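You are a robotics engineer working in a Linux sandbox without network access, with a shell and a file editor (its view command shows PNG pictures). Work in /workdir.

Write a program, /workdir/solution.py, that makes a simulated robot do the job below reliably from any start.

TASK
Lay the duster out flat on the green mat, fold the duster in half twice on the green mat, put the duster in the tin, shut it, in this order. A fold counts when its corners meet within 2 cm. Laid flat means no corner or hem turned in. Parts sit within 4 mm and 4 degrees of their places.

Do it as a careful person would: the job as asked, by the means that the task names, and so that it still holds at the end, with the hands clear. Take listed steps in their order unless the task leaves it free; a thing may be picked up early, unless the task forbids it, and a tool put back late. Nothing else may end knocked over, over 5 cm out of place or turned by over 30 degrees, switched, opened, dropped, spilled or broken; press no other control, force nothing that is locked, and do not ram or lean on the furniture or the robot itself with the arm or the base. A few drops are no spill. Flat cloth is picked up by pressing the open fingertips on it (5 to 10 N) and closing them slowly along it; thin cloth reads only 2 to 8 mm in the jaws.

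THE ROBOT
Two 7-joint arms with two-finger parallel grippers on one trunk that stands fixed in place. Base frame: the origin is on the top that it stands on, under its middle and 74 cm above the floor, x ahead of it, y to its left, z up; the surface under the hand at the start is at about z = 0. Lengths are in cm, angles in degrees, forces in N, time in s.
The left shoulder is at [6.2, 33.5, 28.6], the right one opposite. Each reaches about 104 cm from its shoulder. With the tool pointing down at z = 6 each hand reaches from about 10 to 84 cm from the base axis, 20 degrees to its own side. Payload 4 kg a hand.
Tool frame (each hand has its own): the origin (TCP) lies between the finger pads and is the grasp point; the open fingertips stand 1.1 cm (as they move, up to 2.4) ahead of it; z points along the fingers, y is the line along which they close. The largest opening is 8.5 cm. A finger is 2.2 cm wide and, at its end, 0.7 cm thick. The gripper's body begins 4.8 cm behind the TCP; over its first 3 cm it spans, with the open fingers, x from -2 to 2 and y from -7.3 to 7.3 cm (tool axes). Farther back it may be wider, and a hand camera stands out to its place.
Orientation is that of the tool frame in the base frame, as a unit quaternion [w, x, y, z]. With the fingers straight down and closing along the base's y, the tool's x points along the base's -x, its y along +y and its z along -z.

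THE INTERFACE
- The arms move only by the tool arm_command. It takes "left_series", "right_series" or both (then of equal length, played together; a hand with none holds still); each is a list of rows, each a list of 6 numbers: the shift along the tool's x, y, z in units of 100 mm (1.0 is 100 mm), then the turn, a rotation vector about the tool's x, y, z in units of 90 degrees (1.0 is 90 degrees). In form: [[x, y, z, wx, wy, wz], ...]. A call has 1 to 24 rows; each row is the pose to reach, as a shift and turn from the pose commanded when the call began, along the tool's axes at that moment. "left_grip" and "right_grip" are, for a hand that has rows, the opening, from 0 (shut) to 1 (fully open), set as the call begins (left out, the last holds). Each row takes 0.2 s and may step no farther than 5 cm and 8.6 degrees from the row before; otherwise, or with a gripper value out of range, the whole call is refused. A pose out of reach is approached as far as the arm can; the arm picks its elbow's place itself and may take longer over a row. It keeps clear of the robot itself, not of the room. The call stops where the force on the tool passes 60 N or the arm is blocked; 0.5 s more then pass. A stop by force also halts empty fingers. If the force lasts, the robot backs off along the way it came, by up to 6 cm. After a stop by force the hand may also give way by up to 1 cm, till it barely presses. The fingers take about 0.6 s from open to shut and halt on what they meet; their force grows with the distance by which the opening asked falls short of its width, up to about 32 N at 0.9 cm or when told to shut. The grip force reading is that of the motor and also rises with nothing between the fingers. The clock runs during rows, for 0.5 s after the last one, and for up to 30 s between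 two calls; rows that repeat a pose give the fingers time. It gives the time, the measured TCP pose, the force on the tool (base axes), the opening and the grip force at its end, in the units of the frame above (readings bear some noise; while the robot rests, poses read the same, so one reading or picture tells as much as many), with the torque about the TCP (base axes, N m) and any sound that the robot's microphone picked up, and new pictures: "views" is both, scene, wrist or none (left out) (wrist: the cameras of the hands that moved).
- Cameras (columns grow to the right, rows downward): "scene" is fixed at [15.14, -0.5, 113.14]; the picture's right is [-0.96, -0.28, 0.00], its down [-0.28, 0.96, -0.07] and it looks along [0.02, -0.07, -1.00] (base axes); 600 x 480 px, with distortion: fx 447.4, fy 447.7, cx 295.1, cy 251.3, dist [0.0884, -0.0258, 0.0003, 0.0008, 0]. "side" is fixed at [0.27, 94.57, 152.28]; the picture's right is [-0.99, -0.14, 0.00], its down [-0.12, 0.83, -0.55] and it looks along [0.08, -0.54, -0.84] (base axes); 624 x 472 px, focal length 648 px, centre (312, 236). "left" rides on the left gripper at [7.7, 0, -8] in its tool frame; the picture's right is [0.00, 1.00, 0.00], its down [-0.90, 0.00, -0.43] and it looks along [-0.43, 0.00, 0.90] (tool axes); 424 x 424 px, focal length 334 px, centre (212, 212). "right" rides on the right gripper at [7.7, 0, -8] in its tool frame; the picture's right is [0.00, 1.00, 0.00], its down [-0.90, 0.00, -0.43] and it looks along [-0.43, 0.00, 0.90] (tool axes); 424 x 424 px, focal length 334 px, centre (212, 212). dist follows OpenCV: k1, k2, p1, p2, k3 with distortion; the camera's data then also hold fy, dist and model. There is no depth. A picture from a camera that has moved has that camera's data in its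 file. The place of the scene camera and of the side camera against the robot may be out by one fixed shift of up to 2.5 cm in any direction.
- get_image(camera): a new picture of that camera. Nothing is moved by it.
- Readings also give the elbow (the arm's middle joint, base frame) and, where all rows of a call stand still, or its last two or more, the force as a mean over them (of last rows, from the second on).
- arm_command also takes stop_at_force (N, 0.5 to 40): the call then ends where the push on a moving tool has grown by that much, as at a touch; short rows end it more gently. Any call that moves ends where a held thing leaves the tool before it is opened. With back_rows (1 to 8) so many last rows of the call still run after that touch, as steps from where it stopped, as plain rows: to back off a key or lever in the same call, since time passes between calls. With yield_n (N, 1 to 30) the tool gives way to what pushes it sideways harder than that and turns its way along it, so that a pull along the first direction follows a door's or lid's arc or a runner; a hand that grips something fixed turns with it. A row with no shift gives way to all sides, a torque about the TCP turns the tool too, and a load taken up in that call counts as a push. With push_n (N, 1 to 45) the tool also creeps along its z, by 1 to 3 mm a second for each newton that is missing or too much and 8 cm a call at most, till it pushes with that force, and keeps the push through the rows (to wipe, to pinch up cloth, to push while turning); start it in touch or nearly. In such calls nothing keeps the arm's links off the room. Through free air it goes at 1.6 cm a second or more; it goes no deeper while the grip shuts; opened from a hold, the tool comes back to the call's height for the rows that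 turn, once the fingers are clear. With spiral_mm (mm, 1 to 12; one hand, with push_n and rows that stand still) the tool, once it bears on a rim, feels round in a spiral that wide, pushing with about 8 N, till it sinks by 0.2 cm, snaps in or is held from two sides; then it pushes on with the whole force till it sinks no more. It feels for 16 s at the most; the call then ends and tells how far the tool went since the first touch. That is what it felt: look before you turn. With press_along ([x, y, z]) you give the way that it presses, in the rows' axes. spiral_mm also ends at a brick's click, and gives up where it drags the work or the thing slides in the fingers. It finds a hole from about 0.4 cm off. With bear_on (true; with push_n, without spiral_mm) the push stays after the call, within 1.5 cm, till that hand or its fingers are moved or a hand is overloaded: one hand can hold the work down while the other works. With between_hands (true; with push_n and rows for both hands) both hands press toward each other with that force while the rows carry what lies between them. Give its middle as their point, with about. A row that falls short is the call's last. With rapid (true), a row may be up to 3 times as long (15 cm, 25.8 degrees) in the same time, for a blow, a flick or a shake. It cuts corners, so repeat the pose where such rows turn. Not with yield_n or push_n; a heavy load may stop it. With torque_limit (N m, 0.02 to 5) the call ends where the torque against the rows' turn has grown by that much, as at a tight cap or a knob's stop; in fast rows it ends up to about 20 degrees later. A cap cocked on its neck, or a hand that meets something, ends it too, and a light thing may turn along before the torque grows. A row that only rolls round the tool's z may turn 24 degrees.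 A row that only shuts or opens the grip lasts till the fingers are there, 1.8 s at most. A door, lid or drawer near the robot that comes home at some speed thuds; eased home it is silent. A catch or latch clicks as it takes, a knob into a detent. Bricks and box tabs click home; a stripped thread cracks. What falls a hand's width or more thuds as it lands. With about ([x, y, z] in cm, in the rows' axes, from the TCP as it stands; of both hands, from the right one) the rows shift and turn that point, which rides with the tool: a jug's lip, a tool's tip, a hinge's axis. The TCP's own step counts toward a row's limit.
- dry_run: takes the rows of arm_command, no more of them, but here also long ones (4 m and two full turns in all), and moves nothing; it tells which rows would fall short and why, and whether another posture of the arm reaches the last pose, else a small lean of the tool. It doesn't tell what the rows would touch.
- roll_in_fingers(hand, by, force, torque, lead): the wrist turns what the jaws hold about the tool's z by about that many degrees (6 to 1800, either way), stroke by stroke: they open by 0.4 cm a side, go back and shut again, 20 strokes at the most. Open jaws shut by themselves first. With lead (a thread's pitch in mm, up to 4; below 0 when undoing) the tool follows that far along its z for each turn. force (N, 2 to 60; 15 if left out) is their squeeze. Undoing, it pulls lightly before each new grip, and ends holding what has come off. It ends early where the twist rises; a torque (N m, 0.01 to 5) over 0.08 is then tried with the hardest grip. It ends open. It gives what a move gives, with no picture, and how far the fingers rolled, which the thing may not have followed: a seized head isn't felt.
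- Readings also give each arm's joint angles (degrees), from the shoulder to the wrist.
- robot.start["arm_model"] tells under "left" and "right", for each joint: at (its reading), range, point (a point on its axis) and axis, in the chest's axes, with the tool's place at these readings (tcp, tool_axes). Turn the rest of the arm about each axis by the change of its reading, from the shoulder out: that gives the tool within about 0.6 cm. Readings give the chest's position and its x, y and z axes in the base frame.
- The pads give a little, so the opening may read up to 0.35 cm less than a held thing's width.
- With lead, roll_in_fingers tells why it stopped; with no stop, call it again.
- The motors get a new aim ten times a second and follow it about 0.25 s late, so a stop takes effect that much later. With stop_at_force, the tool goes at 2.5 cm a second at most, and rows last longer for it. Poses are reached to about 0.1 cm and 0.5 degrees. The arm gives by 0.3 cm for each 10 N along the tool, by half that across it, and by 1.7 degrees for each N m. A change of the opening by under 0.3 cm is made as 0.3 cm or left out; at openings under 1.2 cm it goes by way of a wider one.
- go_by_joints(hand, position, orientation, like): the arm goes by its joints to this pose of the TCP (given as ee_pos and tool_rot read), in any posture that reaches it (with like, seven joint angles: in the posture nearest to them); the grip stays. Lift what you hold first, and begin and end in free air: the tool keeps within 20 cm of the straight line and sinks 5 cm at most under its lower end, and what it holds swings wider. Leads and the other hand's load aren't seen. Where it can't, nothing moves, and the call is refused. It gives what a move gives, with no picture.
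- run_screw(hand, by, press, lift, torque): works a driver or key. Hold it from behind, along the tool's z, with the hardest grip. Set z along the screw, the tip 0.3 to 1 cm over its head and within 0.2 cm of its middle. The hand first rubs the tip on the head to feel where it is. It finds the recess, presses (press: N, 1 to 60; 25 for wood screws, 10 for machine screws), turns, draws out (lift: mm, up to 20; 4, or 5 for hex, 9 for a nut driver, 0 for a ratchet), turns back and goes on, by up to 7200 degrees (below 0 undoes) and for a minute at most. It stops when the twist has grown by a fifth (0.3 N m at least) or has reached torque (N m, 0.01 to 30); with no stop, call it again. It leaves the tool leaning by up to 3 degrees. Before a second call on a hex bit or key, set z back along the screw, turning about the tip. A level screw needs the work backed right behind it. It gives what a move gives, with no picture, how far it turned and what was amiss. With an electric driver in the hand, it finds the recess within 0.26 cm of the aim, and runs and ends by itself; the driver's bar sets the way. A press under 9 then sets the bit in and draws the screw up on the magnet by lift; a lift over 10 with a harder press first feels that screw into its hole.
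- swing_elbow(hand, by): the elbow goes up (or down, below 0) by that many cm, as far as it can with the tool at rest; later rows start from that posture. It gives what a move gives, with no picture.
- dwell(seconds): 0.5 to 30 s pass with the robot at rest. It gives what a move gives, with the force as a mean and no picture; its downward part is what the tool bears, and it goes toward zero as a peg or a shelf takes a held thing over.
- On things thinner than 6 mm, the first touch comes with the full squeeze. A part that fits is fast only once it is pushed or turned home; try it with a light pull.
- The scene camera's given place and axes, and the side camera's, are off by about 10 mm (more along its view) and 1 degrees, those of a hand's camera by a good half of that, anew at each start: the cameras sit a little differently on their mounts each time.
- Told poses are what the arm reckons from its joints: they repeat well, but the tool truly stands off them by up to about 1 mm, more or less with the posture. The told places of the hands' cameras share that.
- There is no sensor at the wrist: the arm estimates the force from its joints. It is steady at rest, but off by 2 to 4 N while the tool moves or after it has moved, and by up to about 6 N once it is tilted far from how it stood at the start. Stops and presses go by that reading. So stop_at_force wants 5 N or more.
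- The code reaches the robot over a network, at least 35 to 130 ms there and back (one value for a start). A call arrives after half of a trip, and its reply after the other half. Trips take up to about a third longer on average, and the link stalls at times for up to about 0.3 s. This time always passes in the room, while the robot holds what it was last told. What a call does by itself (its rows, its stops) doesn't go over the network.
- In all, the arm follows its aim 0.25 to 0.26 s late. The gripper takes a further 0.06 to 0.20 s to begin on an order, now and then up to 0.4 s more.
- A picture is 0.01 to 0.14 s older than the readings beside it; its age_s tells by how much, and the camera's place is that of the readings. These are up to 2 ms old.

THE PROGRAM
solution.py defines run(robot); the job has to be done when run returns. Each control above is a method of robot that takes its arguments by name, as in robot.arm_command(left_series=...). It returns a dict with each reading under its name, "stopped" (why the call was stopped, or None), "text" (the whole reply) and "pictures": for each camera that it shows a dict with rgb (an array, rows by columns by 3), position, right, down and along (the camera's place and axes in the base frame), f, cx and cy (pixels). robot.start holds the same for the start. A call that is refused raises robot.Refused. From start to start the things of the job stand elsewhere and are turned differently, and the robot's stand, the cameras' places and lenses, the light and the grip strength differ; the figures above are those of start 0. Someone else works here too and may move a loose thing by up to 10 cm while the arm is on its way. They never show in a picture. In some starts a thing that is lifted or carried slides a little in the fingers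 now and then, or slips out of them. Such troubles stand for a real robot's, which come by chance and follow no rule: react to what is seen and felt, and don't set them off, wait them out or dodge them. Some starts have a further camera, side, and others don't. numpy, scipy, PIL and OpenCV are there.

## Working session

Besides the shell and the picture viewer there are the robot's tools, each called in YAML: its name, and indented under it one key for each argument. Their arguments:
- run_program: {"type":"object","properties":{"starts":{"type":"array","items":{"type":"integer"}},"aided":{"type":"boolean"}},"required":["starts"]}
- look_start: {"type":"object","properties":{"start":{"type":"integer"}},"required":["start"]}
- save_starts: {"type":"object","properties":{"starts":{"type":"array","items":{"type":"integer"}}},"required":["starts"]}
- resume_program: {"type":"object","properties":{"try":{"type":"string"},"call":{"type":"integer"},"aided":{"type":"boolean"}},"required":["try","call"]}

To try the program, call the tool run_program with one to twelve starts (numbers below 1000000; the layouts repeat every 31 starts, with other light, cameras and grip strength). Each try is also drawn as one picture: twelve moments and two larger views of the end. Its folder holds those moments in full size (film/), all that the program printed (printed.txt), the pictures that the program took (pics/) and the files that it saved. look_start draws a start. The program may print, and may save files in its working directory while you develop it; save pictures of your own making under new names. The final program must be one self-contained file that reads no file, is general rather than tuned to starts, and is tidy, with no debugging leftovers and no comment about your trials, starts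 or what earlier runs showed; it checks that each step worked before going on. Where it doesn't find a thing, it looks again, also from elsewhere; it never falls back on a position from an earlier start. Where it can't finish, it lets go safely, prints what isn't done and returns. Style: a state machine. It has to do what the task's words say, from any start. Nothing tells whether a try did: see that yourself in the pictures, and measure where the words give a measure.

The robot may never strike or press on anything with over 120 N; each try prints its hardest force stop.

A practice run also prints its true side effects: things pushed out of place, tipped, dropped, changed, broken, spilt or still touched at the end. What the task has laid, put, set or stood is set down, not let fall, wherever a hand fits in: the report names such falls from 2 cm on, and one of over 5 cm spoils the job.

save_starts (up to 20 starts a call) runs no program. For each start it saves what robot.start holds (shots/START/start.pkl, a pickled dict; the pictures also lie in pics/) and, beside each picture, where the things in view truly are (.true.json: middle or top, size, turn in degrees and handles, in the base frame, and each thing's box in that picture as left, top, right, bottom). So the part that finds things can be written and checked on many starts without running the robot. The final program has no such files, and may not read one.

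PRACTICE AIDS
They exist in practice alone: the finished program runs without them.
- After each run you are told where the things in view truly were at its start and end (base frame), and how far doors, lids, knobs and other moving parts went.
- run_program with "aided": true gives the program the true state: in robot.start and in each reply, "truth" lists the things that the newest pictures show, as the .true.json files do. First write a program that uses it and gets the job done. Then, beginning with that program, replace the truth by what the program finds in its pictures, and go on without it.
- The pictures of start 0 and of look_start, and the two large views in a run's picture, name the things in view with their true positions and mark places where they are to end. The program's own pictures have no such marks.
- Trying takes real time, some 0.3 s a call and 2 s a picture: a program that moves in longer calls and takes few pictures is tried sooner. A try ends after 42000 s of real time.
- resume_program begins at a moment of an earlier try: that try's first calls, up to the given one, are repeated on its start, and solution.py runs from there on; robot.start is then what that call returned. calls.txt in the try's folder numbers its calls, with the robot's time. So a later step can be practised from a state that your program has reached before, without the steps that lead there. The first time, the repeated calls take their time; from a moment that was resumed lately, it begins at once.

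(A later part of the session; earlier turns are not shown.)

```bash
cd /workdir; cat dev/flat.py dev/cloth.py
```

```text
# ---------------------------------------------------------------- laying flat

POSTS = (((6, 33), 4.7), ((0, 0), 5.4), ((6, -33), 4.7))
# The edge that the fingers hold ends so far ahead of them.
FLOP = 4.5
# Distance before the end and height of the hands on their way down; the lower hem first skims the table.
LAY_PATH = ((32, 30), (31, 24.8), (26, 23.2), (21, 20), (15, 15), (8, 9), (2.5, 4.2), (0, 2.0))
# Places against the mat's middle, each with the height at which hanging cloth passes it.
DRAG_PATH = (((6, -22), 38), ((9, -10), 25), ((15, 1), 13), ((16.7, 15), 4.5))


def spare(sheet, mat):
    """How far (cm) a sheet lies inside the mat and off the robot's feet."""
    feet = [sheet.outside(np.array(centre)) - radius for centre, radius in POSTS]
    return min(0.5 - mat.outside(sheet.corners()).max(), *feet)


def resting_place(sheet, mat):
    """The place on the mat that has room for a sheet and takes the least turning."""
    def cost(v):
        room = min(spare(Rect(v[:2], v[2], sheet.size), mat), 1.5)
        return ((v[2] - sheet.yaw) / 40)**2 + dist(v[:2], sheet.centre) / 200 - room

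    starts = [np.r_[mat.centre, sheet.yaw + turn] for turn in (-30, 0, 30)]
    fits = [minimize(cost, v, method="Nelder-Mead", options={"initial_simplex": v + np.eye(4, 3) * 3, "xatol": 0.05})
            for v in starts]
    v = min(fits, key=lambda fit: fit.fun).x
    return Rect(v[:2], v[2], sheet.size)


class Spreader:
    """Opens the duster and places it on the mat."""

    def __init__(self, hands):
        self.hands, self.arms, self.scene = hands, hands.arms, hands.scene

    def trail(self, hand, inward, hanging):
        """Draws the cloth that one hand holds over the mat, so that it trails behind and opens."""
        start = self.arms.where(hand)
        route, place, facing = [start + UP * max((38 if hanging else 4) - start[2], 0)], start[:2], inward
        for spot, z in DRAG_PATH[0 if hanging else 1:]:
            spot = self.scene.mat.at(*spot)
            facing = nearest(heading(place - spot) if len(route) > hanging else self.scene.mat.yaw - 105, facing)
            yaw = start[3] + facing - inward
            route.append(pose(spot, z if hanging else 4.5, yaw + roll_excess(hand, spot, yaw)))
            place = spot
        self.hands.carry({hand: route + [route[-1] + pose(3.5 * unit(facing), -3.3, 0)]})
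        self.arms.hold([hand], 2, grip={hand: 3.0})
        self.hands.lift(hand)

    def drag(self, outline, attempt, corner=None):
        """Takes the duster by one point and trails it: flat where it lies before the mat, else hanging."""
        mat, tin = self.scene.mat, self.scene.tin
        way = unit(mat.yaw + 75)
        tips = outline.tips + [outline.farthest(heading(way) + turn) for turn in (0, -90, 180, 90)]
        hanging = attempt > 1 or (outline.centre - mat.centre) @ way > -15 or tin.outside(outline.rim).min() < 0.5
        if corner:
            tips, hanging = [corner], True
        elif tin.outside(outline.centre) < 0:
            tips = [Tip(tin.centre - ON_TOP.depth * unit(tin.yaw), tin.yaw, 0)]
            self.scene.mind(self.scene.lid)
        plans = []
        for tip in tips:
            later = [(mat.at(*DRAG_PATH[-1][0]), nearest(mat.yaw - 97 - tip.inward, 0))]
            hand, p, cost = self.hands.nearer_hand(tip, ON_TOP, later, "left")
            plans.append((cost - 3 * tip.quality - (0 if hanging else tip.place @ way), hand, p, tip))
        plans.sort(key=lambda plan: plan[0])
        _, hand, p, tip = plans[attempt % 2 if hanging and len(plans) > 1 else 0]
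        self.scene.park(OTHER[hand])
        self.hands.take(hand, p, tip, ON_TOP, outline)
        self.trail(hand, tip.inward, hanging)
        self.scene.mind(tin, self.scene.lid)
        self.scene.duster = mat.at(11, -2)

    def plan_lay(self, outline, doubled, skip):
        """A pair of tips to lift the duster by: the best but for skip, or None if there is none.

        Where it still lies doubled, the top layer alone is taken, and rather not at the edge that it was laid by.
        """
        tips = outline.tips + [outline.farthest(direction) for direction in range(0, 360, 45)]
        lines = []
        for right, left in product(tips, repeat=2):
            line = left.place - right.place
            along, length = nearest(heading(line), 45), np.linalg.norm(line)
            if 12 < length < SIDE + 2 and -55 < along < 130:
                side = np.sign(cross(line, outline.centre - right.place))
                askew = nearest(np.array([right.inward - side * 45, left.inward - side * 135]), along) - along
                merit = (right.quality + 0.1) * (left.quality + 0.1) * np.exp(-askew @ askew / 60**2)
                whole_hem = 0.15 + np.exp(-((outline.between(right.place, left.place) - HEM) / 2.2)**2)
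                merit *= whole_hem * min(length / SIDE, 1)**2 * (1 if side > 0 else 0.1 if doubled else 0.4)
                lines.append((merit, along, {"left": left, "right": right}))
        plans = []
        for merit, along, tips in sorted(lines, key=lambda line: -line[0])[:8]:
            pinches, later, sheet = {}, {}, self.laying_place()
            for hand, side in zip(HANDS, (1, -1)):
                off = nearest(along + 90 + side * 90 - tips[hand].inward, 0)
                square = tips[hand].quality > 0.3 and 15 < abs(off) < 85 and not doubled
                pinches[hand] = AT_CORNER._replace(askew=45 * np.sign(off)) if square else ON_TOP._replace(askew=off)
                later[hand] = [(sheet.at(side * (12.8 - pinches[hand].aside), SIDE / 2), sheet.yaw - along + off - pinches[hand].askew)]
            pair = Pair(self.hands, tips, pinches, later)
            if pair.cost < 14:
                plans.append((merit * np.exp(-pair.cost / 8), pair))
        return sorted(plans, key=lambda plan: -plan[0])[skip % len(plans)][1] if plans else None

    def laying_place(self):
        """Where both hands have room to lay the duster down: over the mat's far edge."""
        return Rect(self.scene.mat.at(8, -3.5), self.scene.mat.yaw + 14, SIDE)

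    def lay(self, outline, pair):
        """Lifts the duster by two tips till it hangs, stretches it and trails it down."""
        sheet, along = self.laying_place(), pair.along
        pair.take(outline)
        taut = SIDE - 0.8 - sum(pinch.aside for pinch in pair.pinches.values())
        pair.span = min(pair.span, taut - 4)
        pair.go([(pair.middle, 5, pair.along, 0)])
        for hand in HANDS:
            pair.yaws[hand] += nearest(along - pair.tips[hand].inward - pair.pinches[hand].askew, 0, 180) + pair.along - along
        stops = [(sheet.at(0, SIDE / 2 - FLOP - before), z, sheet.yaw, 0) for before, z in LAY_PATH]
        pair.go([(pair.middle, 20, pair.along, 0), (sheet.at(2, -12), 34, sheet.yaw, 0)])
        pair.stretch(taut)
        pair.go(stops[:1])
        pair.go(stops[1:], step=1.8)
        pair.release(5.0)
        self.scene.duster = sheet.centre

    def tug(self, outline, tip, shift, turn=0.0, curl=0.0, depth=PRESSING.depth):
        """Slides a tip along under the pressing fingertips, then strokes outward over what curls up there."""
        arms, end = self.arms, tip.place + shift + depth * unit(tip.inward + turn)
        hand, p, _ = self.hands.nearer_hand(tip, PRESSING._replace(depth=depth), [(end, turn)], "right")
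        self.scene.park(OTHER[hand])
        self.hands.compare(self.hands.hover(hand, p, PRESSING.opening), outline)
        push = arms.bear_on(hand, p, PRESSING.opening, PRESSING.push) + PRESSING.push
        rows = arms.steer({hand: turned(arms.where(hand), end, turn)}, fixed_end=False)
        arms.press(hand, arms.trace(rows, 0.9, 6)[hand], push)
        if curl:
            raised = arms.where(hand) + 0.75 * UP
            stroke = arms.trace({hand: [raised, raised - pose((depth + curl) * unit(tip.inward), 0, 0)]}, 0.9)
            arms.play({hand: stroke[hand][:1 + np.cumprod(arms.margin(stroke)[1:] > 0.8).sum()]})
        self.hands.lift(hand)
        self.scene.duster = outline.centre + shift / 2

    def smooth(self, outline, sheet, tips, skip):
        """Draws the duster out where it falls shortest, at a corner or at the middle of a side.

        A ridge or a curl is drawn out at its own end. What is tucked under unrolls when the other end is drawn away.
        """
        plain = np.array([tip.quality for tip in tips])
        plain = np.r_[plain, (plain + np.roll(plain, 1)) / 2]
        tips = tips + [Tip(outline.rim_toward(outline.centre, way), way + 180, 0) for way in sheet.yaw + np.arange(0, 360, 90)]
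        short = np.repeat([DIAGONAL, SIDE], 4) / 2 - [dist(tip.place, outline.centre) for tip in tips]
        opposite = [2, 3, 0, 1, 6, 7, 4, 5]
        across = short + short[opposite]
        tucked = (across > 2.8) & (np.minimum(plain, plain[opposite]) < 0.5)
        costs = [self.hands.nearer_hand(tip, PRESSING, (), "right")[2] / 4 + 0.3 * unit(tip.inward)[1] for tip in tips]
        k = np.argsort(costs - across - np.where(tucked, 2 * plain, short / 2))[skip % len(tips)]
        unrolling = tucked[k] and plain[k] > plain[opposite[k]]
        pull, curl = (across[k] + 1.5, 0) if unrolling else (across[k], np.clip(across[k], 0.5, 3))
        self.tug(outline, tips[k], -pull * unit(tips[k].inward), curl=curl)

    def rub_out(self, outline, tip, corner, again):
        """Unrolls a tip that falls short of its corner: rubs it inward, then draws it out by the freed tip."""
        short, way = max(dist(tip.place, corner), 1.2), unit(tip.inward)
        self.tug(outline, tip, (1.3 + 1.2 * short) * way, depth=0.8 if again else 1.3 + short)
        outline = self.scene.find_duster()
        freed = outline.rim_toward(tip.place + (4 + 2 * short) * way, tip.inward + 180)
        self.tug(outline, Tip(freed, tip.inward, 0), corner - 0.3 * way - freed, depth=1.2)

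    def place(self, outline, sheet, tips):
        """Slides the flat duster wholly onto the mat, by the corner that has the longest way out."""
        goal = resting_place(sheet, self.scene.mat)
        shifts = goal.corners() - [tip.place for tip in tips]
        k = np.argmin([shift @ unit(tip.inward) - np.linalg.norm(shift) / 2 for shift, tip in zip(shifts, tips)])
        self.tug(outline, tips[k], shifts[k], goal.yaw - sheet.yaw)


# ---------------------------------------------------------------- the duster's outline

SIDE = 27.8
HEM, DIAGONAL = 27.3, 39.1
FOLDED = SIDE / 2 + 0.2
RIM_STEP = 0.1


class Tip:
    """A point of the outline that juts out; quality tells how much it looks like a plain corner."""

    def __init__(self, place, inward, quality):
        self.place, self.inward, self.quality = place, inward, quality


def line_through(points):
    """Middle of points and their direction, from the first to the last."""
    middle = points.mean(0)
    along = np.linalg.svd(points - middle, full_matrices=False)[2][0]
    return middle, along * np.sign(along @ (points[-1] - points[0]))


def cross(a, b):
    return a[..., 0] * b[..., 1] - a[..., 1] * b[..., 0]


class Outline(Chart):
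    """The duster as seen from above: its rim, anticlockwise in even steps, and its tips."""

    def __init__(self, sights, centre, reach, z=0.3, blue_hides=True):
        super().__init__(sights, "yellow", centre, reach, RIM_STEP, z, blue_hides)
        self.keep_largest(RIM_STEP)
        self.tips, self.open = [], np.zeros(len(self.rim), bool)
        if self.area > 4:
            rim = gaussian_filter1d(self.rim[::-1], 1.5, axis=0, mode="wrap")
            walked = np.r_[0, np.linalg.norm(np.diff(rim, axis=0), axis=1).cumsum()]
            self.rim = np.c_[tuple(np.interp(np.arange(0, walked[-1], RIM_STEP), walked, c) for c in rim.T)]
            self.open = self.read(cv2.erode(np.uint8(self.seen | self.mask), self.disc(0.4), borderValue=0), self.rim) > 0
            self.centre = self.xy[self.mask].mean(0)
            self.find_tips()

    def stretch(self, first, last):
        return np.arange(first, last) % len(self.rim)

    def find_tips(self):
        before, after = self.rim - np.roll(self.rim, 12, 0), np.roll(self.rim, -12, 0) - self.rim
        turn = np.degrees(np.arctan2(cross(before, after), (before * after).sum(1)))
        for i in np.flatnonzero((turn > 32) & (turn == maximum_filter1d(turn, 25, mode="wrap"))):
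            if not self.open[self.stretch(i - 20, i + 20)].all():
                continue
            (a, to_tip), (b, away) = (line_through(self.rim[self.stretch(i + k, i + k + 17)]) for k in (-21, 5))
            angle = 180 - np.degrees(np.arctan2(cross(to_tip, away), to_tip @ away))
            apex = a + to_tip * cross(b - a, away) / max(cross(to_tip, away), 0.2)
            blunt = np.linalg.norm(self.rim[self.stretch(i - 5, i + 6)] - apex, axis=1).min()
            quality = np.exp(-((angle - 88) / 26)**2 - (max(blunt - 0.2, 0) / 0.3)**2)
            self.tips.append(Tip(apex if blunt < 0.4 else self.rim[i], heading(away - to_tip), quality))

    def fit(self, size):
        """The rectangle of a size whose sides follow most of the outline without cutting through it."""
        rim, half = self.rim[self.open | (self.open.sum() < 30)][::3], np.asarray(size) / 2
        tries = []
        for yaw in range(0, 180, 2):
            axes = np.array([unit(yaw), unit(yaw + 90)])
            along = self.rim @ axes.T
            tries += [Rect(np.array(c) @ axes, yaw, size) for c in product(*zip(along.min(0) + half, along.max(0) - half))]
        gaps = np.array([rect.outside(rim) for rect in tries])
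        best = tries[(np.exp(-(gaps / 0.5)**2) - 2 * (gaps > 0.8)).sum(1).argmax()]
        v = least_squares(lambda v: Rect(v[:2], v[2], size).outside(rim), np.r_[best.centre, best.yaw],
                          loss="cauchy", f_scale=0.3, max_nfev=20).x
        return Rect(v[:2], v[2], size)

    def tip_near(self, place, within):
        """The most corner-like tip near a place, if there is one."""
        return max((t for t in self.tips if dist(t.place, place) < within), key=lambda t: t.quality, default=None)

    def corner_tips(self, rect):
        """The tips at a rectangle's corners; where none is seen, the corner or the outline's nearest point stands in."""
        tips = []
        for k, corner in enumerate(rect.corners()):
            tip, gaps = self.tip_near(corner, 3.5), np.linalg.norm(self.rim - corner, axis=1)
            place = tip.place if tip and tip.quality > 0.3 else self.rim[gaps.argmin()] if self.open[gaps.argmin()] else corner
            tips.append(Tip(place, rect.yaw + 225 + 90 * k, tip.quality + 0.01 if tip else 0))
        return tips

    def share(self, rect):
        """The duster's area against a rectangle's, counting what is hidden of the rectangle as covered."""
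        hidden = ~self.seen & ~self.mask & (rect.outside(self.xy) < 0)
        return (self.area + hidden.sum() * self.cell**2) / rect.size.prod()

    def farthest(self, direction):
        """The point of the outline that lies farthest in a direction."""
        place = self.rim[(self.rim @ unit(direction)).argmax()]
        return Tip(place, heading(self.centre - place), 0)

    def rim_toward(self, place, direction):
        """Where a line from a place inside the outline leaves it."""
        offsets = self.rim - place
        return self.rim[(offsets @ unit(direction) / np.linalg.norm(offsets, axis=1)).argmax()]

    def between(self, a, b):
        """The length of the rim between two places on it, the shorter way round."""
        steps = abs(np.subtract(*(np.linalg.norm(self.rim - place, axis=1).argmin() for place in (a, b))))
        return min(steps, len(self.rim) - steps) * RIM_STEP

    def misfit(self, rect):
        """How far (cm) the outline falls short of a rectangle at the most, and how far it juts out of it."""
        gaps = rect.outside(self.rim[self.open])
        return -gaps.min(initial=0), gaps.max(initial=0)

    def flaws(self, tips):
        """By how much (cm) the diagonals between four tips fall short, and the outline bulges beyond them."""
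        corners = np.array([tip.place for tip in tips])
        sides = np.roll(corners, -1, 0) - corners
        beyond = cross(self.rim[self.open][:, None] - corners, sides) / np.maximum(np.linalg.norm(sides, axis=1), 1)
        return DIAGONAL - np.linalg.norm(corners[:2] - corners[2:], axis=1).min(), beyond.max(initial=0)

    def differs(self, earlier):
        """Whether this outline, as far as it is seen, is not where an earlier one was."""
        rims = [self.rim[self.open][::5], earlier.rim[earlier.open][::5]]
        rims[1] = rims[1][self.read(cv2.erode(np.uint8(self.seen), self.disc(1.0)), rims[1]) > 0]
        rims[0] = rims[0][earlier.read(cv2.erode(np.uint8(earlier.seen), self.disc(1.0)), rims[0]) > 0]
        if not len(self.rim):
            return True
        gaps = np.hstack([np.linalg.norm(a[:, None] - b[::3], axis=-1).min(1) for a, b in zip(rims, (earlier.rim, self.rim))])
        return len(gaps) > 0 and np.mean(gaps > 1.5) > 0.35
```

```bash
cd /workdir; cat dev/spy.py dev/x3.py dev/s17.py dev/st8.py; cat dev/scene.py dev/eyes.py
```

```text
import pickle as _pk, time as _tm
class Spy:
    def __init__(s,r):
        s._r=r; s.start=r.start; s.Refused=r.Refused; s.n=0; s.t0=_tm.time(); s.f=open('log.txt','w'); s.truth={}; s._keep(r.start)
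    def note(s,*a): s.f.write(' '.join(map(str,a))+'\n'); s.f.flush()
    def _keep(s,r):
        for t in r.get('truth',[]) or []: s.truth[t['name']]=t if 'centre' in t else s.truth.get(t['name'],t)
        if r.get('pictures'):
            d=dict(r); d['pictures']={c:dict(p,rgb=cv2.imencode('.png',p['rgb'])[1]) for c,p in r['pictures'].items()}
            _pk.dump(d,open(f'r{s.n:03d}.pkl','wb'))
            for t in r.get('truth',[]) or []:
                if t['name'][:3]=='tin' and 'centre' in t: s.note('    B',t['name'],t['centre'],t['yaw'],t['tilt'])
                if t['name']=='duster': s.note('    T',t['own_corners'],'top',t['top_z'],'open',t['lies_open'],{k:v for k,v in t.items() if k not in('name','own_corners','top_z','lies_open','corners','box','centre')} or '')
    def __getattr__(s,name):
        def f(**k):
            s.n+=1
            try: r=getattr(s._r,name)(**k)
            except s.Refused as e: s.note(s.n,name,'REFUSED',e); raise
            o={a:b for a,b in k.items() if not a.endswith('series') and a not in('press_along','orientation','like') and b!='none'}
            s.note(s.n,name[:4],f"t={r.get('time')} real={_tm.time()-s.t0:.0f}",o,(r.get('stopped') or '')[:110], r['text'][:300] if name=='dry_run' else [l for l in r['text'].split('\n') if 'reach' in l or not l.startswith(('time','left','right','chest')) and 'stopped' not in l] or '')
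            for h in HANDS:
                if (h+'_series' in k or k.get('hand')==h) and h+'_ee_pos' in r:
                    s.note('   ',h[0],r[h+'_ee_pos'],'F',r[h+'_wrist_force'],*(('M',r[h+'_wrist_torque']) if 'push_n' in k else ()),'w',r[h+'_grip_width'],r[h+'_finger_force'],'q',[round(x) for x in r[h+'_joint angles']],'e',[round(x) for x in r[h+'_elbow']])
            s._keep(r)
            return r
        return f

import os, sys, traceback, builtins
ROBOT=None; VIEWS=not os.environ.get('V')
def startno(): return int(os.getcwd().split('start')[-1])
def note(*a): ROBOT.note(*a)
def print(*a): builtins.print(*a); note('PRINT',*a)
def fmt(v):
    if isinstance(v,Rect): return f'R({v.centre.round(2).tolist()} {v.yaw:.1f} {v.size.round(1).tolist()} t{v.top:.1f})'
    if isinstance(v,Tip): return f'Tip({v.place.round(1).tolist()} {v.inward:.0f} q{v.quality:.2f})'
    if isinstance(v,Outline): return f'Outline(a{v.area/784:.3f} open{v.open.mean() if len(v.open) else 0:.2f} {fmt(v.tips)})'
    if isinstance(v,Pair): return f'Pair(c{v.cost:.1f} along{v.along:.0f} {fmt(v.tips)} {fmt(v.poses)})'
    if isinstance(v,np.ndarray): return str(v.round(1).tolist())
    if isinstance(v,(list,tuple)): return '['+' '.join(fmt(x) for x in v)+']'
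    if isinstance(v,dict): return '{'+' '.join(f'{k}:{fmt(x)}' for k,x in v.items())+'}'
    if isinstance(v,(float,np.floating)): return f'{v:.2f}'
    if isinstance(v,(str,int,bool,np.bool_,type(None))): return str(v)
    return '.'
def watch(owner,name,before=False):
    f=globals()[name] if owner is None else getattr(owner,name)
    def g(*a,**k):
        if before: note('>>',name,fmt([x for x in a if not isinstance(x,Outline)]))
        r=f(*a,**k)
        if not before: note('==',name,fmt([x for x in a if not isinstance(x,Outline)]),'->',fmt(r))
        return r
    if owner is None: globals()[name]=g
    else: setattr(owner,name,staticmethod(g) if isinstance(owner.__dict__[name],staticmethod) else g)
_play=Arms.play
def play(self,rows,*a,**k):
    m=self.margin(rows)
    if len(m)>6 or m.min()<1: self.robot.note('  margin',m.min().round(1),'at',m.argmin(),'of',len(m),{h:np.round(r[-1]).tolist() for h,r in rows.items()})
    if m.min()<0.5 and os.environ.get('V'):
        for i in range(len(m)):
            if m[i]<0.5: builtins.print(self.robot.n+1,i,m[i].round(1),[(h[0],rows[h][i].round().astype(int).tolist(),float(clearance(h,rows[h][i],self.boxes).round(1)[0]),int(joint_margin(h,rows[h][i])[0])) for h in rows])
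    if (len(rows)==2 or LIMIT.get('look') and self.holds(next(iter(rows)))) and not a and 'views' not in k and 'push_n' not in k and VIEWS: k['views']='both'
    return _play(self,rows,*a,**k)
Arms.play=play
def dump(job,state):
    sc=job.scene
    _pk.dump(dict(state=state,gains=job.eyes.gains,fixes=job.eyes.fixes,shut=job.arms.shut,duster=sc.duster,
        rects={k:getattr(sc,k) and vars(getattr(sc,k)) for k in('mat','tin','lid')},
        home=job.tin_home and vars(job.tin_home),job={k:v for k,v in vars(job).items() if isinstance(v,(int,bool))}),open(f'state{job.robot.n:03d}.pk','wb'))
def load(job,path):
    d=_pk.load(open(path,'rb')); sc=job.scene
    job.eyes.gains,job.eyes.fixes,job.arms.shut,sc.duster=d['gains'],d['fixes'],d['shut'],d['duster']
    for k,v in d['rects'].items(): setattr(sc,k,v and Rect(**v))
    vars(job).update(d['job']); job.tin_home=d['home'] and Rect(**d['home']); sc.mind(sc.tin,sc.lid); dump(job,d['state']); return d['state']
class Enough(BaseException): pass
LIMIT=dict(t=900,real=4500)
def staged(name):
    f=getattr(Job,name)
    def g(self):
        if self.arms.reading['time']-self.robot.start['time']>LIMIT['t'] or _tm.time()-self.robot.t0>LIMIT['real']: raise Enough
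        note('STATE',name,'after call',self.robot.n,'t',self.arms.reading['time']); dump(self,name)
        if os.environ.get('V'): builtins.print('STATE',name,self.robot.n,self.arms.reading['time'])
        return f(self)
    setattr(Job,name,g)
for _n in sum(STEPS.values(),()): staged(_n)
for _o,_n in ((Outline,'misfit'),(Outline,'flaws'),(Outline,'differs'),(Scene,'follow'),(Scene,'find_duster'),(Spreader,'plan_lay'),(Hands,'hover'),(Arms,'pinch'),
              (None,'free_place'),(None,'lies_in_tin'),(None,'put_lid_on'),(Scene,'find_knob'),(None,'knob_in'),(None,'resting_place')): watch(_o,_n)
for _o,_n in ((Spreader,'drag'),(Spreader,'lay'),(Spreader,'tug'),(Spreader,'smooth'),(Spreader,'place'),(Spreader,'trail'),(Pair,'take'),(Pair,'stretch'),(Pair,'release'),(Hands,'take'),(Hands,'scoop'),(None,'move_tin'),(None,'take_lid_off'),(Job,'clear_empty_hands'),(Job,'trail_out'),(Job,'set_down'),(Arms,'retreat')): watch(_o,_n,True)
def begin(robot):
    global ROBOT
    ROBOT=Spy(robot); return Job(ROBOT)
def guarded(f,*a):
    try: f(*a)
    except Enough: print('ENOUGH')
    except Exception: print(traceback.format_exc())
def run(robot): guarded(begin(robot).run)

LIMIT.update(t=1500,real=7500)
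watch(None,'straighten_strip',True); watch(Spreader,'rub_out',True); watch(Job,'start_over',True)
_stow=Job.stow
def _stow2(self):
    LIMIT['look']=1
    try: return _stow(self)
    finally: LIMIT['look']=0
Job.stow=_stow2

STARTS=[int(s) for s in '125 126 128 129 135 139 140 141 143 144 145 146'.split()]
def idx(): return STARTS.index(startno()) if startno() in STARTS else startno()%12
LIMIT.update(t=900,real=3900)
_begin=begin
def begin(robot):
    global FLIP_ASIDE,FLIP_PATH
    v=idx()%3
    if v==1: FLIP_ASIDE=10.
    if v==2: FLIP_PATH=[(a,b,c,0) for a,b,c,d in FLIP_PATH]
    return _begin(robot)
watch(None,'straighten_strip',True)
_mv=Arms.move
def mv(self,routes,*a,**k):
    if VIEWS and k.get('turn')==5 and k.get('step')==1.5 and len(routes.get('right',()))==6 and LIMIT.get('look') and np.ndim(routes['right'])==2:
        R=routes['right']; return all([_mv(self,{'right':R[i:j]},*a,**k,views='both') for i,j in((0,2),(2,3),(3,4),(4,6))])
    return _mv(self,routes,*a,**k)
Arms.move=mv
def looking(name,level):
    f=getattr(Job,name)
    def g(self):
        LIMIT['look']=level; note('>> V aside',FLIP_ASIDE,'layers',FLIP_PATH[2][3])
        try: return f(self)
        finally: LIMIT['look']=0
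    setattr(Job,name,g)
looking('fold_twice',2)
def start_over(self):
    print('START OVER'); raise Enough
Job.start_over=start_over
PV=[(.5,3.4),(1.1,4.6),(1.6,5.4),(1.9,6.2)]
def trial(self):
    hands,arms,scene,hand=self.hands,self.arms,self.scene,'right'; scene.park('left')
    for k in range(4):
        if _tm.time()-self.robot.t0>LIMIT['real']: break
        note('>> P begin'); outline=scene.find_duster(); packet=outline.fit((FOLDED,FOLDED)).facing(scene.mat.yaw-90)
        d,o=PV[(idx()+k*(1 if idx()//4%2 else 3))%4]; pinch=AT_PACKET._replace(depth=d,opening=o)
        hands.take_layers(hand,packet.centre,packet.yaw+180,pinch,outline); note('>> P held',round(d+o/2,1),arms.width(hand))
        last=min(FOLDED/2+.7-d-o/2,4.2); p=arms.where(hand); grip=nearest(90,p[3]-packet.yaw,180)
        hands.carry({hand:[pose(p[:2]-back*unit(packet.yaw),z,p[3])+[0,0,0,0,*(share*p[4:])] for back,z,share in((1,5,.7),(3,11,.3),(3,17,0))]},views='both' if VIEWS else 'none')
        way=nearest(-90,packet.yaw); c=np.array([23.,15.]); end=c+last*unit(way)
        route=[pose(end-b*unit(way),z,way+grip,l,way) for b,z,l in STOW_PATH[2:]]
        hands.carry({hand:[route[0]+2*UP]+route},step=1.4,stop_at_force=12)
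        arms.move({hand:[arms.where(hand)+pose(1.2*unit(way),.3,0)]*3},grip={hand:arms.width(hand)+2.4}); hands.lift(hand); scene.duster=c
        if os.environ.get('V'): self.robot._r.poly=Rect(c,0,14.2).corners()
    note('>> P begin'); scene.find_duster(); raise Enough
Job.check_folds=trial
if os.environ.get('V')=='2':
    def run(robot):
        job=begin(robot); job.find_things(); job.make_room(); job.scene.duster=np.array([24,15.]); job.fold_twice(); job.scene.duster=np.array([24,22.])
        job.robot._r.poly=Rect((24.7,22),0,14.2).corners(); guarded(job.check_folds)


# ---------------------------------------------------------------- the things

PARK = {"left": pose((20, 62), 31, 60), "right": pose((46, -36), 24, 0)}
ROOM = [Rect((115, 0), 0, (100, 400), 200), Rect((0, -111), 0, (400, 100), 200), Rect((50, 92), 0, (28, 100), 32)]
SEARCH = np.array([(36, -20), (42, 4), (30, -40), (18, -14), (24, 18)], float)
TIN_SIDE, TIN_HEIGHT, TIN_WALL = 18.6, 5.0, 0.5
LID_HEIGHT, IN_TIN = 1.5, 1.0


class Scene:
    """Finds the things and keeps where they were last seen."""

    def __init__(self, arms, eyes):
        self.arms, self.eyes = arms, eyes
        self.mat = self.tin = self.lid = self.duster = None
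        self.mind()

    def mind(self, *boxes):
        """Sets which boxes the arms keep clear of, besides the room."""
        self.arms.boxes = ROOM + list(boxes)

    def park(self, hand):
        if dist(self.arms.where(hand)[:3], PARK[hand][:3]) > 2:
            self.arms.travel(hand, unwound(hand, PARK[hand]))

    def overview(self, colour, least):
        """A colour's largest patch on the work top, from the fixed camera, if need be with the arms aside."""
        for aside in ((), HANDS):
            for hand in aside:
                self.park(hand)
            chart = Chart([self.eyes.snap("scene")], colour, (25, -10), 48, 0.5).keep_largest(2.0)
            if chart.area > least:
                return chart
        return None

    def find_mat(self):
        """Finds the mat, and by it how the hand cameras sit on their mounts."""
        seen = self.overview("green", 700)
        if seen is None:
            raise Trouble("the mat is not in sight")
        rough = bounding(seen.rim, 0.2)
        corner = max(rough.corners(), key=lambda c: c[0] - c[1])
        near = corner + (rough.centre - corner) * 0.35
        views = {"left": ((near, 32, 8, -140), (near, 26, 8, 50), (rough.centre, 56, 18, -40)),
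                 "right": ((rough.centre, 56, 18, 70), (near, 26, 8, -30), (near, 32, 8, 170))}
        sights = []
        for hand, places in views.items():
            self.park(OTHER[hand])
            sights += [(hand, self.eyes.look(hand, *place)) for place in places]
        wide = Chart([sights[2][1], sights[3][1]], "green", rough.centre, 35, 0.4).keep_largest(1.5)
        if wide.area < 700:
            raise Trouble("the mat is not in sight")
        mat, fixes = calibrate(sights, bounding(wide.rim, 0.2))
        self.mat = mat.facing(0)
        self.eyes.fixes.update(fixes)

    def find_boxes(self):
        """Finds the tin and its lid, from as many places as that takes."""
        self.park("left")
        sights = []
        for place in SEARCH:
            sights.append(self.eyes.look("right", place, 62, 20))
            found = {knob: square for square, knob in find_squares(sights, TIN_SIDE, (30, -15), 45, 0.45)}
            if len(found) == 2:
                self.tin, self.lid = fit_box(sights, found[False], TIN_HEIGHT)[0], fit_box(sights, found[True], LID_HEIGHT)[0]
                return self.mind(self.tin, self.lid)
        raise Trouble("the tin and its lid are not both in sight")

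    def measure(self, box):
        """Looks closely at a box that was seen before, and follows it if it has been moved."""
        self.park("left")
        for turn in (None, None, 120):
            sight = self.eyes.look("right", box.centre, 32 + box.top, 12, turn and self.arms.where("right")[3] + turn)
            before = box.centre
            if self.follow(box, [sight]) > 0.6 and dist(box.centre, before) < 4:
                return sight
        self.find_boxes()
        raise Trouble("the tin or its lid was not where it had been")

    def find_knob(self):
        """The place of the lid's knob, however the lid lies, as seen from straight above."""
        self.park("left")
        for place in ((self.tin.centre + self.lid.centre) / 2, self.tin.centre, self.lid.centre, *SEARCH):
            for height, reach in ((56, 28), (32, 9)):
                place = place if place is None else knob_in(self.eyes.look("right", place, height, reach / 2), place, reach)
            if place is not None:
                return place
        raise Trouble("the lid is not in sight")

    @staticmethod
    def follow(box, sights):
        """Fits a box's place to sights; gives the share of its outline that they bear out."""
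        guesses = [box] + [square for square, _ in find_squares(sights, TIN_SIDE, box.centre, 13, 0.15)[:1]]
        fit, share = max((fit_box(sights, guess, box.top) for guess in guesses), key=lambda f: f[1])
        if share > 0.25:
            box.centre, box.yaw = fit.centre, nearest(fit.yaw, box.yaw, 90)
        return share

    def find_duster(self):
        """The duster's outline, from as many places as it takes to see nearly all of it."""
        if self.duster is None:
            seen = self.overview("yellow", 40)
            self.duster = SEARCH[0] if seen is None else seen.rim.mean(0)
        hand = "left" if self.duster[1] < -8 and self.duster[0] < 25 else "right"
        self.park(OTHER[hand])
        sights, places = [], list(SEARCH)
        while len(sights) < 3 and places:
            yaw = self.arms.where(hand)[3] + 110 if sights else None
            sights.append(self.eyes.look(hand, self.duster, 48, 16, yaw))
            outline = Outline(sights, self.duster, 30)
            if outline.area < 60:
                sights, self.duster = [], places.pop(0)
                continue
            self.duster = outline.centre
            if outline.open.mean() > 0.95:
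                break
        if not sights:
            self.duster = None
            raise Trouble("the duster is not in sight")
        return outline

    def support(self, xy):
        """The height of what cloth lies on at a place."""
        return self.lid.top if self.lid.outside(xy) < 1 else IN_TIN if self.tin.outside(xy) < -TIN_WALL else 0.0


# ---------------------------------------------------------------- looking

class Eyes:
    """Takes pictures, from wherever a thing can be seen best."""

    def __init__(self, robot, arms):
        self.robot, self.arms = robot, arms
        self.gains = {name: white_gains(p["rgb"]) for name, p in robot.start["pictures"].items()}
        self.fixes = {name: np.zeros(6) for name in self.gains}

    def hiding(self, but=None):
        """Balls round the robot's parts, except for one hand."""
        parts = [FIXED_BALLS]
        for hand in HANDS:
            centres, radii = self.arms.balls(hand)
            first = len(HAND_BALLS) if hand == but else 0
            parts.append((centres[0, first:], radii[first:]))
        return np.vstack([c for c, _ in parts]), np.hstack([r for _, r in parts])

    def snap(self, camera, close=False):
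        if camera in HANDS:
            self.arms.hold([camera], 1, views="wrist")
            picture, opening = self.arms.reading["pictures"][camera], self.arms.width(camera)
        else:
            picture, opening = self.robot.get_image(camera=camera)["pictures"][camera], None
        return Sight(picture, self.gains[camera], self.fixes[camera], ((), ()) if close else self.hiding(camera), opening)

    def viewpoint(self, hand, xy, height, reach, yaw=None):
        """The pose from which a hand's camera best sees a round place on the table."""
        poses = np.array([pose((0, 0), 0, y, lean, y) for y in range(0, 360, 15) for lean in (-32, -20, -8, 4, 16)])
        tcp, rot = frames(poses)
        eye, aim = tcp + rot @ CAMERA_PLACE, rot @ CAMERA_AIM
        wanted = np.r_[xy[:2], 0] + aim * height / aim[:, 2:]
        poses[:, :3] = wanted - eye
        poses = unwound(hand, poses)
        ring = np.array([np.r_[xy[:2] + reach * unit(a), 0] for a in range(0, 360, 30)])
        other = self.arms.balls(OTHER[hand])
        centres, radii = np.vstack([FIXED_BALLS[0], other[0][0]]), np.r_[FIXED_BALLS[1], other[1]]
        hidden = [np.mean([(rod_distance(centres, e, p) < radii).any() for p in ring]) for e in wanted]
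        here = self.arms.where(hand)
        turn = abs(poses[:, 3] - here[3]) / 150 if yaw is None else abs(nearest(poses[:, 3], yaw) - yaw) / 30
        cost = (2 * np.maximum(SAFE_GAP + 1 - room_for(hand, poses, self.arms.boxes, other), 0) + turn
                + 3 * np.array(hidden) + np.degrees(np.arccos(-aim[:, 2])) / 20
                + np.maximum(abs(posture(hand, poses)[0][:, 6]) - 130, 0) / 10)
        return poses[cost.argmin()]

    def look(self, hand, xy, height, reach=10.0, yaw=None):
        self.arms.travel(hand, self.viewpoint(hand, xy, height, reach, yaw), grip={hand: FULL_OPENING})
        return self.snap(hand)
```

```bash
cd /workdir; cat t61.py t62.py; grep -n "def brightness" -A14 dev_050/sight.py; grep -n "def top_layer_lag" -A25 dev_050/*.py | cut -d- -f3- ; cat dev/sight.py | head -120
```

```text
# unaided: packet on the mat (at stow) and in the tin (at check_tin), with the true end corners
from off import *
import pickle
END={1023:[[36.2,-10.3,1.5],[35.9,-8.3,1.0],[35.5,-9.3,1.1],[35.7,-9.1,0.9]],1028:[[38.6,-2.6,0.8],[38.8,-2.1,0.6],[37.0,-3.9,1.9],[37.3,-3.2,0.5]],
1033:[[33.1,-8.1,1.5],[32.9,-7.3,0.9],[33.3,-7.1,0.8],[33.4,-6.9,0.6]],1043:[[42.3,7.2,1.3],[43.4,8.8,0.9],[43.0,8.8,0.8],[43.3,8.9,0.5]],
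1048:[[25.3,-6.5,1.1],[25.2,-5.2,0.8],[25.4,-5.5,0.7],[26.0,-3.5,0.9]],1053:[[30.1,-7.3,1.0],[30.4,-6.1,0.9],[29.5,-6.5,0.6],[29.6,-6.3,0.5]],
1027:[[33.0,-15.5,0.9],[43.7,-19.8,3.0],[32.4,-15.5,0.8],[32.5,-13.6,0.6]],1032:[[34.9,-9.6,1.0],[34.5,-7.8,0.8],[34.0,-8.8,0.7],[34.1,-8.8,0.5]],
1037:[[42.9,6.2,1.9],[43.8,7.0,1.6],[43.4,7.4,0.9],[43.4,7.2,0.7]],1042:[[24.4,-13.7,1.6],[25.0,-12.6,1.0],[24.4,-11.8,0.7],[24.9,-11.6,0.5]],
1047:[[41.2,-0.8,0.9],[42.1,-0.1,0.8],[41.2,0.1,0.6],[41.4,0.0,0.5]]}
def view(run,k,st,R,n,z):
    d=ld(run,k); r=R0(); r.start=d; a=Arms(r); p=d['pictures']['right']; s=Sight(p,st['gains']['right'],st['fixes']['right'],((),()),a.width('right'))
    g=np.linspace(-10,10,n); uv=np.stack(np.meshgrid(g,-g),-1); P=np.dstack([R.centre+uv@R.axes(),np.full((n,n),z)])
    im=cv2.remap(p['rgb'][:,:,::-1],s.pixels(P).astype(np.float32),None,cv2.INTER_CUBIC); return np.clip(im*(220/np.percentile(im,97)),0,255).astype(np.uint8)
if __name__=='__main__':
  ims=[];n=320
  for k,T in END.items():
    run=f'052_start{k}';T=np.array(T)
    L=open(f'runs/{run}/log.txt').read(); st=pickle.load(open(sorted(glob.glob(f'runs/{run}/state*.pk'))[-1],'rb'))
    f=lambda s:[x for x in nums(run) if x>int(re.findall(f'STATE {s} after call (\\d+)',L)[0])][0]
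    tin=Rect(**st['rects']['tin']); c=tin.centre; R=Rect(c,nearest(tin.yaw,heading(T[:,:2].mean(0)-c)-135,90),1)
    a=view(run,f('stow'),st,Rect((24.4,21.6),0,1),n,1.0); im=view(run,f('check_tin'),st,R,n,1.2)
    for i in np.argsort(T[:,2]):
        u=(T[i,:2]-c)@R.axes().T; cv2.circle(im,(int((u[0]+10)/20*n),int((10-u[1])/20*n)),2,(0,0,255),-1)
    sp=np.linalg.norm(T[:,None]-T,axis=-1).max()
    cv2.putText(im,f'{k} {sp:.1f} yaw{R.yaw%360:.0f}',(4,14),0,.5,(255,255,255)); ims+=[a,im]
    print(k,round(sp,2),((T[:,:2]-c)@R.axes().T).round(1)[np.argsort(-T[:,2])].tolist())
  show(ims,6)
# corner offsets (top, 2nd, 3rd vs bottom; lateral, along) at each state from check_folds on
import sys,glob,re,ast,numpy as np
np.set_printoptions(precision=1,suppress=True,floatmode='fixed',sign=' ',linewidth=200)
def rows(d):
    st=None;order=None;pend=False;out=[];F=None;tag=''
    for l in open(d+'/log.txt'):
        if l.startswith('STATE'):
            st=l.split()[1]; pend=True
            if st in('unfold',): order=None
        if l.startswith('>> E') or l.startswith('>> S'): tag+=' '+l[3:].strip()
        if l.startswith('== top_layer_lag'): tag+=' lag'+l.split('->')[1].strip()
        if l.startswith('    T'):
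            T=np.array(ast.literal_eval(l[6:l.index(' top')]))
            if st=='spread': F=T; order=None
            if pend and st=='fold_twice' and order is None and F is not None:
                near=np.argsort(T[:,1])[:2]; far=np.argsort(T[:,1])[2:]
                order=[*near[np.argsort(F[near,1])],*far[np.argsort(F[far,1])][::-1]]
            if pend and order and st in('check_folds','check_tin','shut'): out.append((st,tag,T[order])); tag=''
            pend=False
    return out
if __name__=='__main__':
  for R in sys.argv[1:]:
    for d in sorted(glob.glob(f'runs/{R}_start*')):
        for st,tag,T in rows(d):
            if st=='check_folds': ax=np.eye(2)
            else:
                import pickle; t=pickle.load(open(sorted(glob.glob(d+'/state*.pk'))[-1],'rb'))['rects']['tin']; v=T[:,:2].mean(0)-t['centre']; a=np.degrees(np.arctan2(v[1],v[0]))-135; y=np.radians(a+(t['yaw']-a+45)%90-45); ax=np.array([[np.cos(y),np.sin(y)],[-np.sin(y),np.cos(y)]])
            o=(T[:3,:2]-T[3,:2])@ax.T
            print(d[5:8],d[14:],st[-5:],'%.1f'%np.linalg.norm(T[:,None]-T,axis=-1).max(),'along',o[:,1],'lat',o[:,0],'z',T[:,2],tag)
77:    def brightness(self, xy, z):
78-        """The logarithm of the brightness on a grid of places at the level z."""
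79-        at = self.pixels(np.dstack([xy, np.full(xy.shape[:2], z)])).astype(np.float32)
80-        return cv2.remap(self.light, at, None, cv2.INTER_LINEAR)
81-
82-    def outline(self, colour):
83-        """Pixels on the outer edges of a colour's large patches, where nothing lies over them."""
84-        fine = np.uint8(cv2.resize(self.tint[colour], None, fx=3, fy=3) > TINT_LEVEL[colour])
85-        fine = cv2.morphologyEx(fine, cv2.MORPH_CLOSE, cv2.getStructuringElement(cv2.MORPH_ELLIPSE, (25, 25)))
86-        patches = cv2.findContours(fine, cv2.RETR_EXTERNAL, cv2.CHAIN_APPROX_NONE)[0]
87-        points = np.vstack([np.zeros((0, 2))] + [p[::8, 0] for p in patches if len(p) > 300]) / 3 - 1 / 3
88-        plain = self.clear.copy()
89-        for other in {"yellow", "blue"} - {colour}:
90-            plain[self.tint[other] > TINT_LEVEL[other]] = 0
91-        columns, rows = points.round().astype(int).T
dev_050/s15.py:13:    def top_layer_lag(*a): _lag(*a); return 2.0,0.1
    def run(robot):
        job=begin(robot); job.find_things(); job.make_room(); job.scene.duster=np.array([24,15.]); job.fold_twice(); job.scene.duster=np.array([24,22.])
        job.robot._r.poly=Rect((24.7,22),0,14.2).corners(); job.put_back(); job.stow(); print(job.check_tin()); print(job.check_tin())

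def _shut(self): raise Enough
Job.shut=_shut

dev_050/tin.py:94:def top_layer_lag(sight, outline, front):
    """How far the top layer's edge lies behind a stretch of the open edge, and by what slope it is turned.

    The edge shows as a straight step in brightness within the outline.
    """
    lags, slopes, sides = np.arange(0.6, 4.5, RIM_STEP), np.linspace(-0.1, 0.3, 17), np.linspace(-5, 1, 25)
    lines = np.stack(np.broadcast_arrays(-lags[:, None, None] - np.outer(slopes, sides), sides), -1).reshape(-1, len(sides), 2)
    inner, outer = (front.centre + (lines + [ahead, 0]) @ front.axes() for ahead in (-0.2, 0.2))
    steps = np.clip(sight.brightness(inner, IN_TIN) - sight.brightness(outer, IN_TIN), -0.2, 0.2)
    steps = (steps * outline.read(cv2.erode(np.uint8(outline.mask), outline.disc(0.3)), outer)).mean(1).reshape(len(lags), -1)
    best = steps.max(1)
    k = np.flatnonzero((best == maximum_filter1d(best, 9)) & (best > 0.045)).max(initial=0)
    return lags[k], slopes[steps[k].argmax()]


def even_out(spreader, sight, way):
    """Draws the top layer's corner in the tin out to the open edge, which faces one way; False if it lies there."""
    scene = spreader.scene
    outline = Outline([sight], scene.tin.centre, 11, IN_TIN, blue_hides=False)
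    front = Rect(outline.rim_toward(outline.centre + (FOLDED / 2 - 2) * unit(way + 90), way), way, 0)
    lag, slope = top_layer_lag(sight, outline, front)
    if lag < 1.1:
        return False
    scene.mind(scene.lid)
    shift = [lag, -slope * FOLDED / 2] @ front.axes()
    spreader.tug(outline, Tip(front.at(-lag, -1.5), way + 180, 0), shift, -np.degrees(slope), depth=2.8)


# ---------------------------------------------------------------- pictures

CAMERA_PLACE = np.array([7.7, 0, -8.0])
CAMERA_AIM = np.array([-0.33, 0, 0.944])
MOUNT_ERROR = (0.5, 0.5, 0.7, 0.5, 0.5, 0.5)
MAT_SIDE = 37.1
TINT_LEVEL = {"yellow": 0.33, "green": 0.22, "blue": 0.25}
FIXED_BALLS = (np.vstack([np.linspace(a, b, 2 + int(dist(a, b) / 2)) for a, b, _ in FIXED_RODS]),
               np.hstack([np.full(2 + int(dist(a, b) / 2), r) for a, b, r in FIXED_RODS]))


def white_gains(rgb):
    """Channel gains that make the greyish parts of a picture grey."""
    pixels = rgb.reshape(-1, 3).astype(float)
    top, low = pixels.max(1), pixels.min(1)
    greys = pixels[(top - low < 0.25 * top) & (top > 40) & (top < 245)]
    if len(greys) < 1000:
        return np.ones(3)
    return 1 / np.median(greys / greys.mean(1, keepdims=True), axis=0)


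class Sight:
    """One picture: its camera, how yellow, green and blue it is, and where the robot hides the room."""

    def __init__(self, picture, gains, fix, balls, opening=None):
        self.told_place = np.array(picture["position"], float)
        self.told_axes = np.array([picture["right"], picture["down"], picture["along"]], float).T
        self.focal = np.array([picture["f"], picture.get("fy", picture["f"])], float)
        self.middle = np.array([picture["cx"], picture["cy"]], float)
        self.lens = picture.get("dist", (0,) * 5)
        self.correct(fix)
        r, g, b = cv2.GaussianBlur((picture["rgb"] * gains).astype(np.float32), (0, 0), 0.7).transpose(2, 0, 1)
        top = np.max([r, g, b], axis=0) + 10
        self.tint = {"yellow": np.minimum(r - b, 1.3 * (g - b)) / top, "green": np.minimum(g - r, 2 * (g - b)) / top,
                     "blue": np.minimum(b - r, 1.6 * (b - g)) / top}
        self.clear = np.pad(np.ones(np.array(r.shape) - 6, np.uint8), 3)
        for centre, radius in zip(*balls):
            depth = (centre - self.place) @ self.axes[:, 2]
            if depth > max(radius, 0.5 * dist(centre, self.place)):
                size = radius * self.focal[0] * dist(centre, self.place) / depth**2
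                cv2.circle(self.clear, self.pixels(centre).round().astype(int).tolist(), int(size), 0, -1)
        if opening is not None:
            rows, columns = np.indices(r.shape) - self.middle[::-1, None, None]
            self.clear[(rows > 25 + 3 * opening) & (abs(columns) > 13 * opening - 18) | (rows > 180)] = 0

    def correct(self, fix):
        """Shifts (cm) and turns (degrees) the camera in its own axes."""
        self.place = self.told_place + self.told_axes @ fix[:3]
        self.axes = self.told_axes @ Rot.from_rotvec(fix[3:], degrees=True).as_matrix()

    def pixels(self, points):
        p = (points - self.place) @ self.axes
        x, y = np.clip(np.moveaxis(p[..., :2] / np.maximum(p[..., 2:], 1e-3), -1, 0), -1.5, 1.5)
        k1, k2, p1, p2, k3 = self.lens
        r = np.minimum(x * x + y * y, 1.2)
        gain = 1 + k1 * r + k2 * r**2 + k3 * r**3
        bent = [x * gain + 2 * p1 * x * y + p2 * (r + 2 * x * x), y * gain + p1 * (r + 2 * y * y) + 2 * p2 * x * y]
        return np.stack(bent, -1) * self.focal + self.middle

    def ground(self, pixels, z):
        """Where the rays of a hand camera's pixels meet the level z."""
        rays = np.c_[(pixels - self.middle) / self.focal, np.ones(len(pixels))] @ self.axes.T
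        return self.place[:2] + rays[:, :2] * ((z - self.place[2]) / np.minimum(rays[:, 2:], -1e-3))

    def sample(self, points, colour, blue_hides):
        """Whether each point of a grid has the colour, and whether it can be seen."""
        at = self.pixels(points).astype(np.float32)
        clear = self.clear.copy()
        if colour == "yellow" and blue_hides:
            clear[cv2.dilate(np.uint8(self.tint["blue"] > TINT_LEVEL["blue"]), None, iterations=2) > 0] = 0
        return (cv2.remap(self.tint[colour], at, None, cv2.INTER_LINEAR) > TINT_LEVEL[colour],
                cv2.remap(clear, at, None, cv2.INTER_NEAREST) > 0)

    def outline(self, colour):
        """Pixels on the outer edges of a colour's large patches, where nothing lies over them."""
        fine = np.uint8(cv2.resize(self.tint[colour], None, fx=3, fy=3) > TINT_LEVEL[colour])
        fine = cv2.morphologyEx(fine, cv2.MORPH_CLOSE, cv2.getStructuringElement(cv2.MORPH_ELLIPSE, (25, 25)))
        patches = cv2.findContours(fine, cv2.RETR_EXTERNAL, cv2.CHAIN_APPROX_NONE)[0]
        points = np.vstack([np.zeros((0, 2))] + [p[::8, 0] for p in patches if len(p) > 300]) / 3 - 1 / 3
        plain = self.clear.copy()
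        for other in {"yellow", "blue"} - {colour}:
            plain[self.tint[other] > TINT_LEVEL[other]] = 0
        columns, rows = points.round().astype(int).T
        return points[cv2.erode(plain, None, iterations=4)[rows, columns] > 0]


class Chart:
    """A view of one colour from straight above, merged from sights."""

    def __init__(self, sights, colour, centre, reach, cell, z=0.3, blue_hides=True):
        self.cell, self.origin = cell, np.asarray(centre[:2], float) - reach
        steps = np.arange(0, 2 * reach, cell)
        self.xy = np.stack(np.meshgrid(steps, steps), -1) + self.origin
        points = np.dstack([self.xy, np.full(self.xy.shape[:2], z)])
        coloured, visible = np.array([s.sample(points, colour, blue_hides) for s in sights]).swapaxes(0, 1)
        self.seen = visible.any(0)
        self.seen[[0, -1]] = self.seen[:, [0, -1]] = False
        self.mask = self.seen & (coloured | ~visible).all(0)

    def places(self, cells):
        return self.origin + np.asarray(cells) * self.cell

    def read(self, grid, xy):
        cells = np.clip(np.round((np.asarray(xy) - self.origin) / self.cell).astype(int), 0, len(grid) - 1)
        return grid[cells[..., 1], cells[..., 0]]

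    def disc(self, radius):
        n = int(round(radius / self.cell))
        return np.uint8(np.hypot(*np.mgrid[-n:n + 1, -n:n + 1]) <= n + 0.3)

    def keep_largest(self, gap):
        """Drops all but the largest patch, with its narrow gaps and its holes filled."""
        closed = cv2.morphologyEx(np.uint8(self.mask), cv2.MORPH_CLOSE, self.disc(gap))
        patches = cv2.findContours(closed, cv2.RETR_EXTERNAL, cv2.CHAIN_APPROX_NONE)[0]
        self.rim, filled = np.zeros((0, 2)), np.zeros_like(closed)
        if patches:
            rim = max(patches, key=cv2.contourArea)
            self.rim = self.places(rim[:, 0])
```

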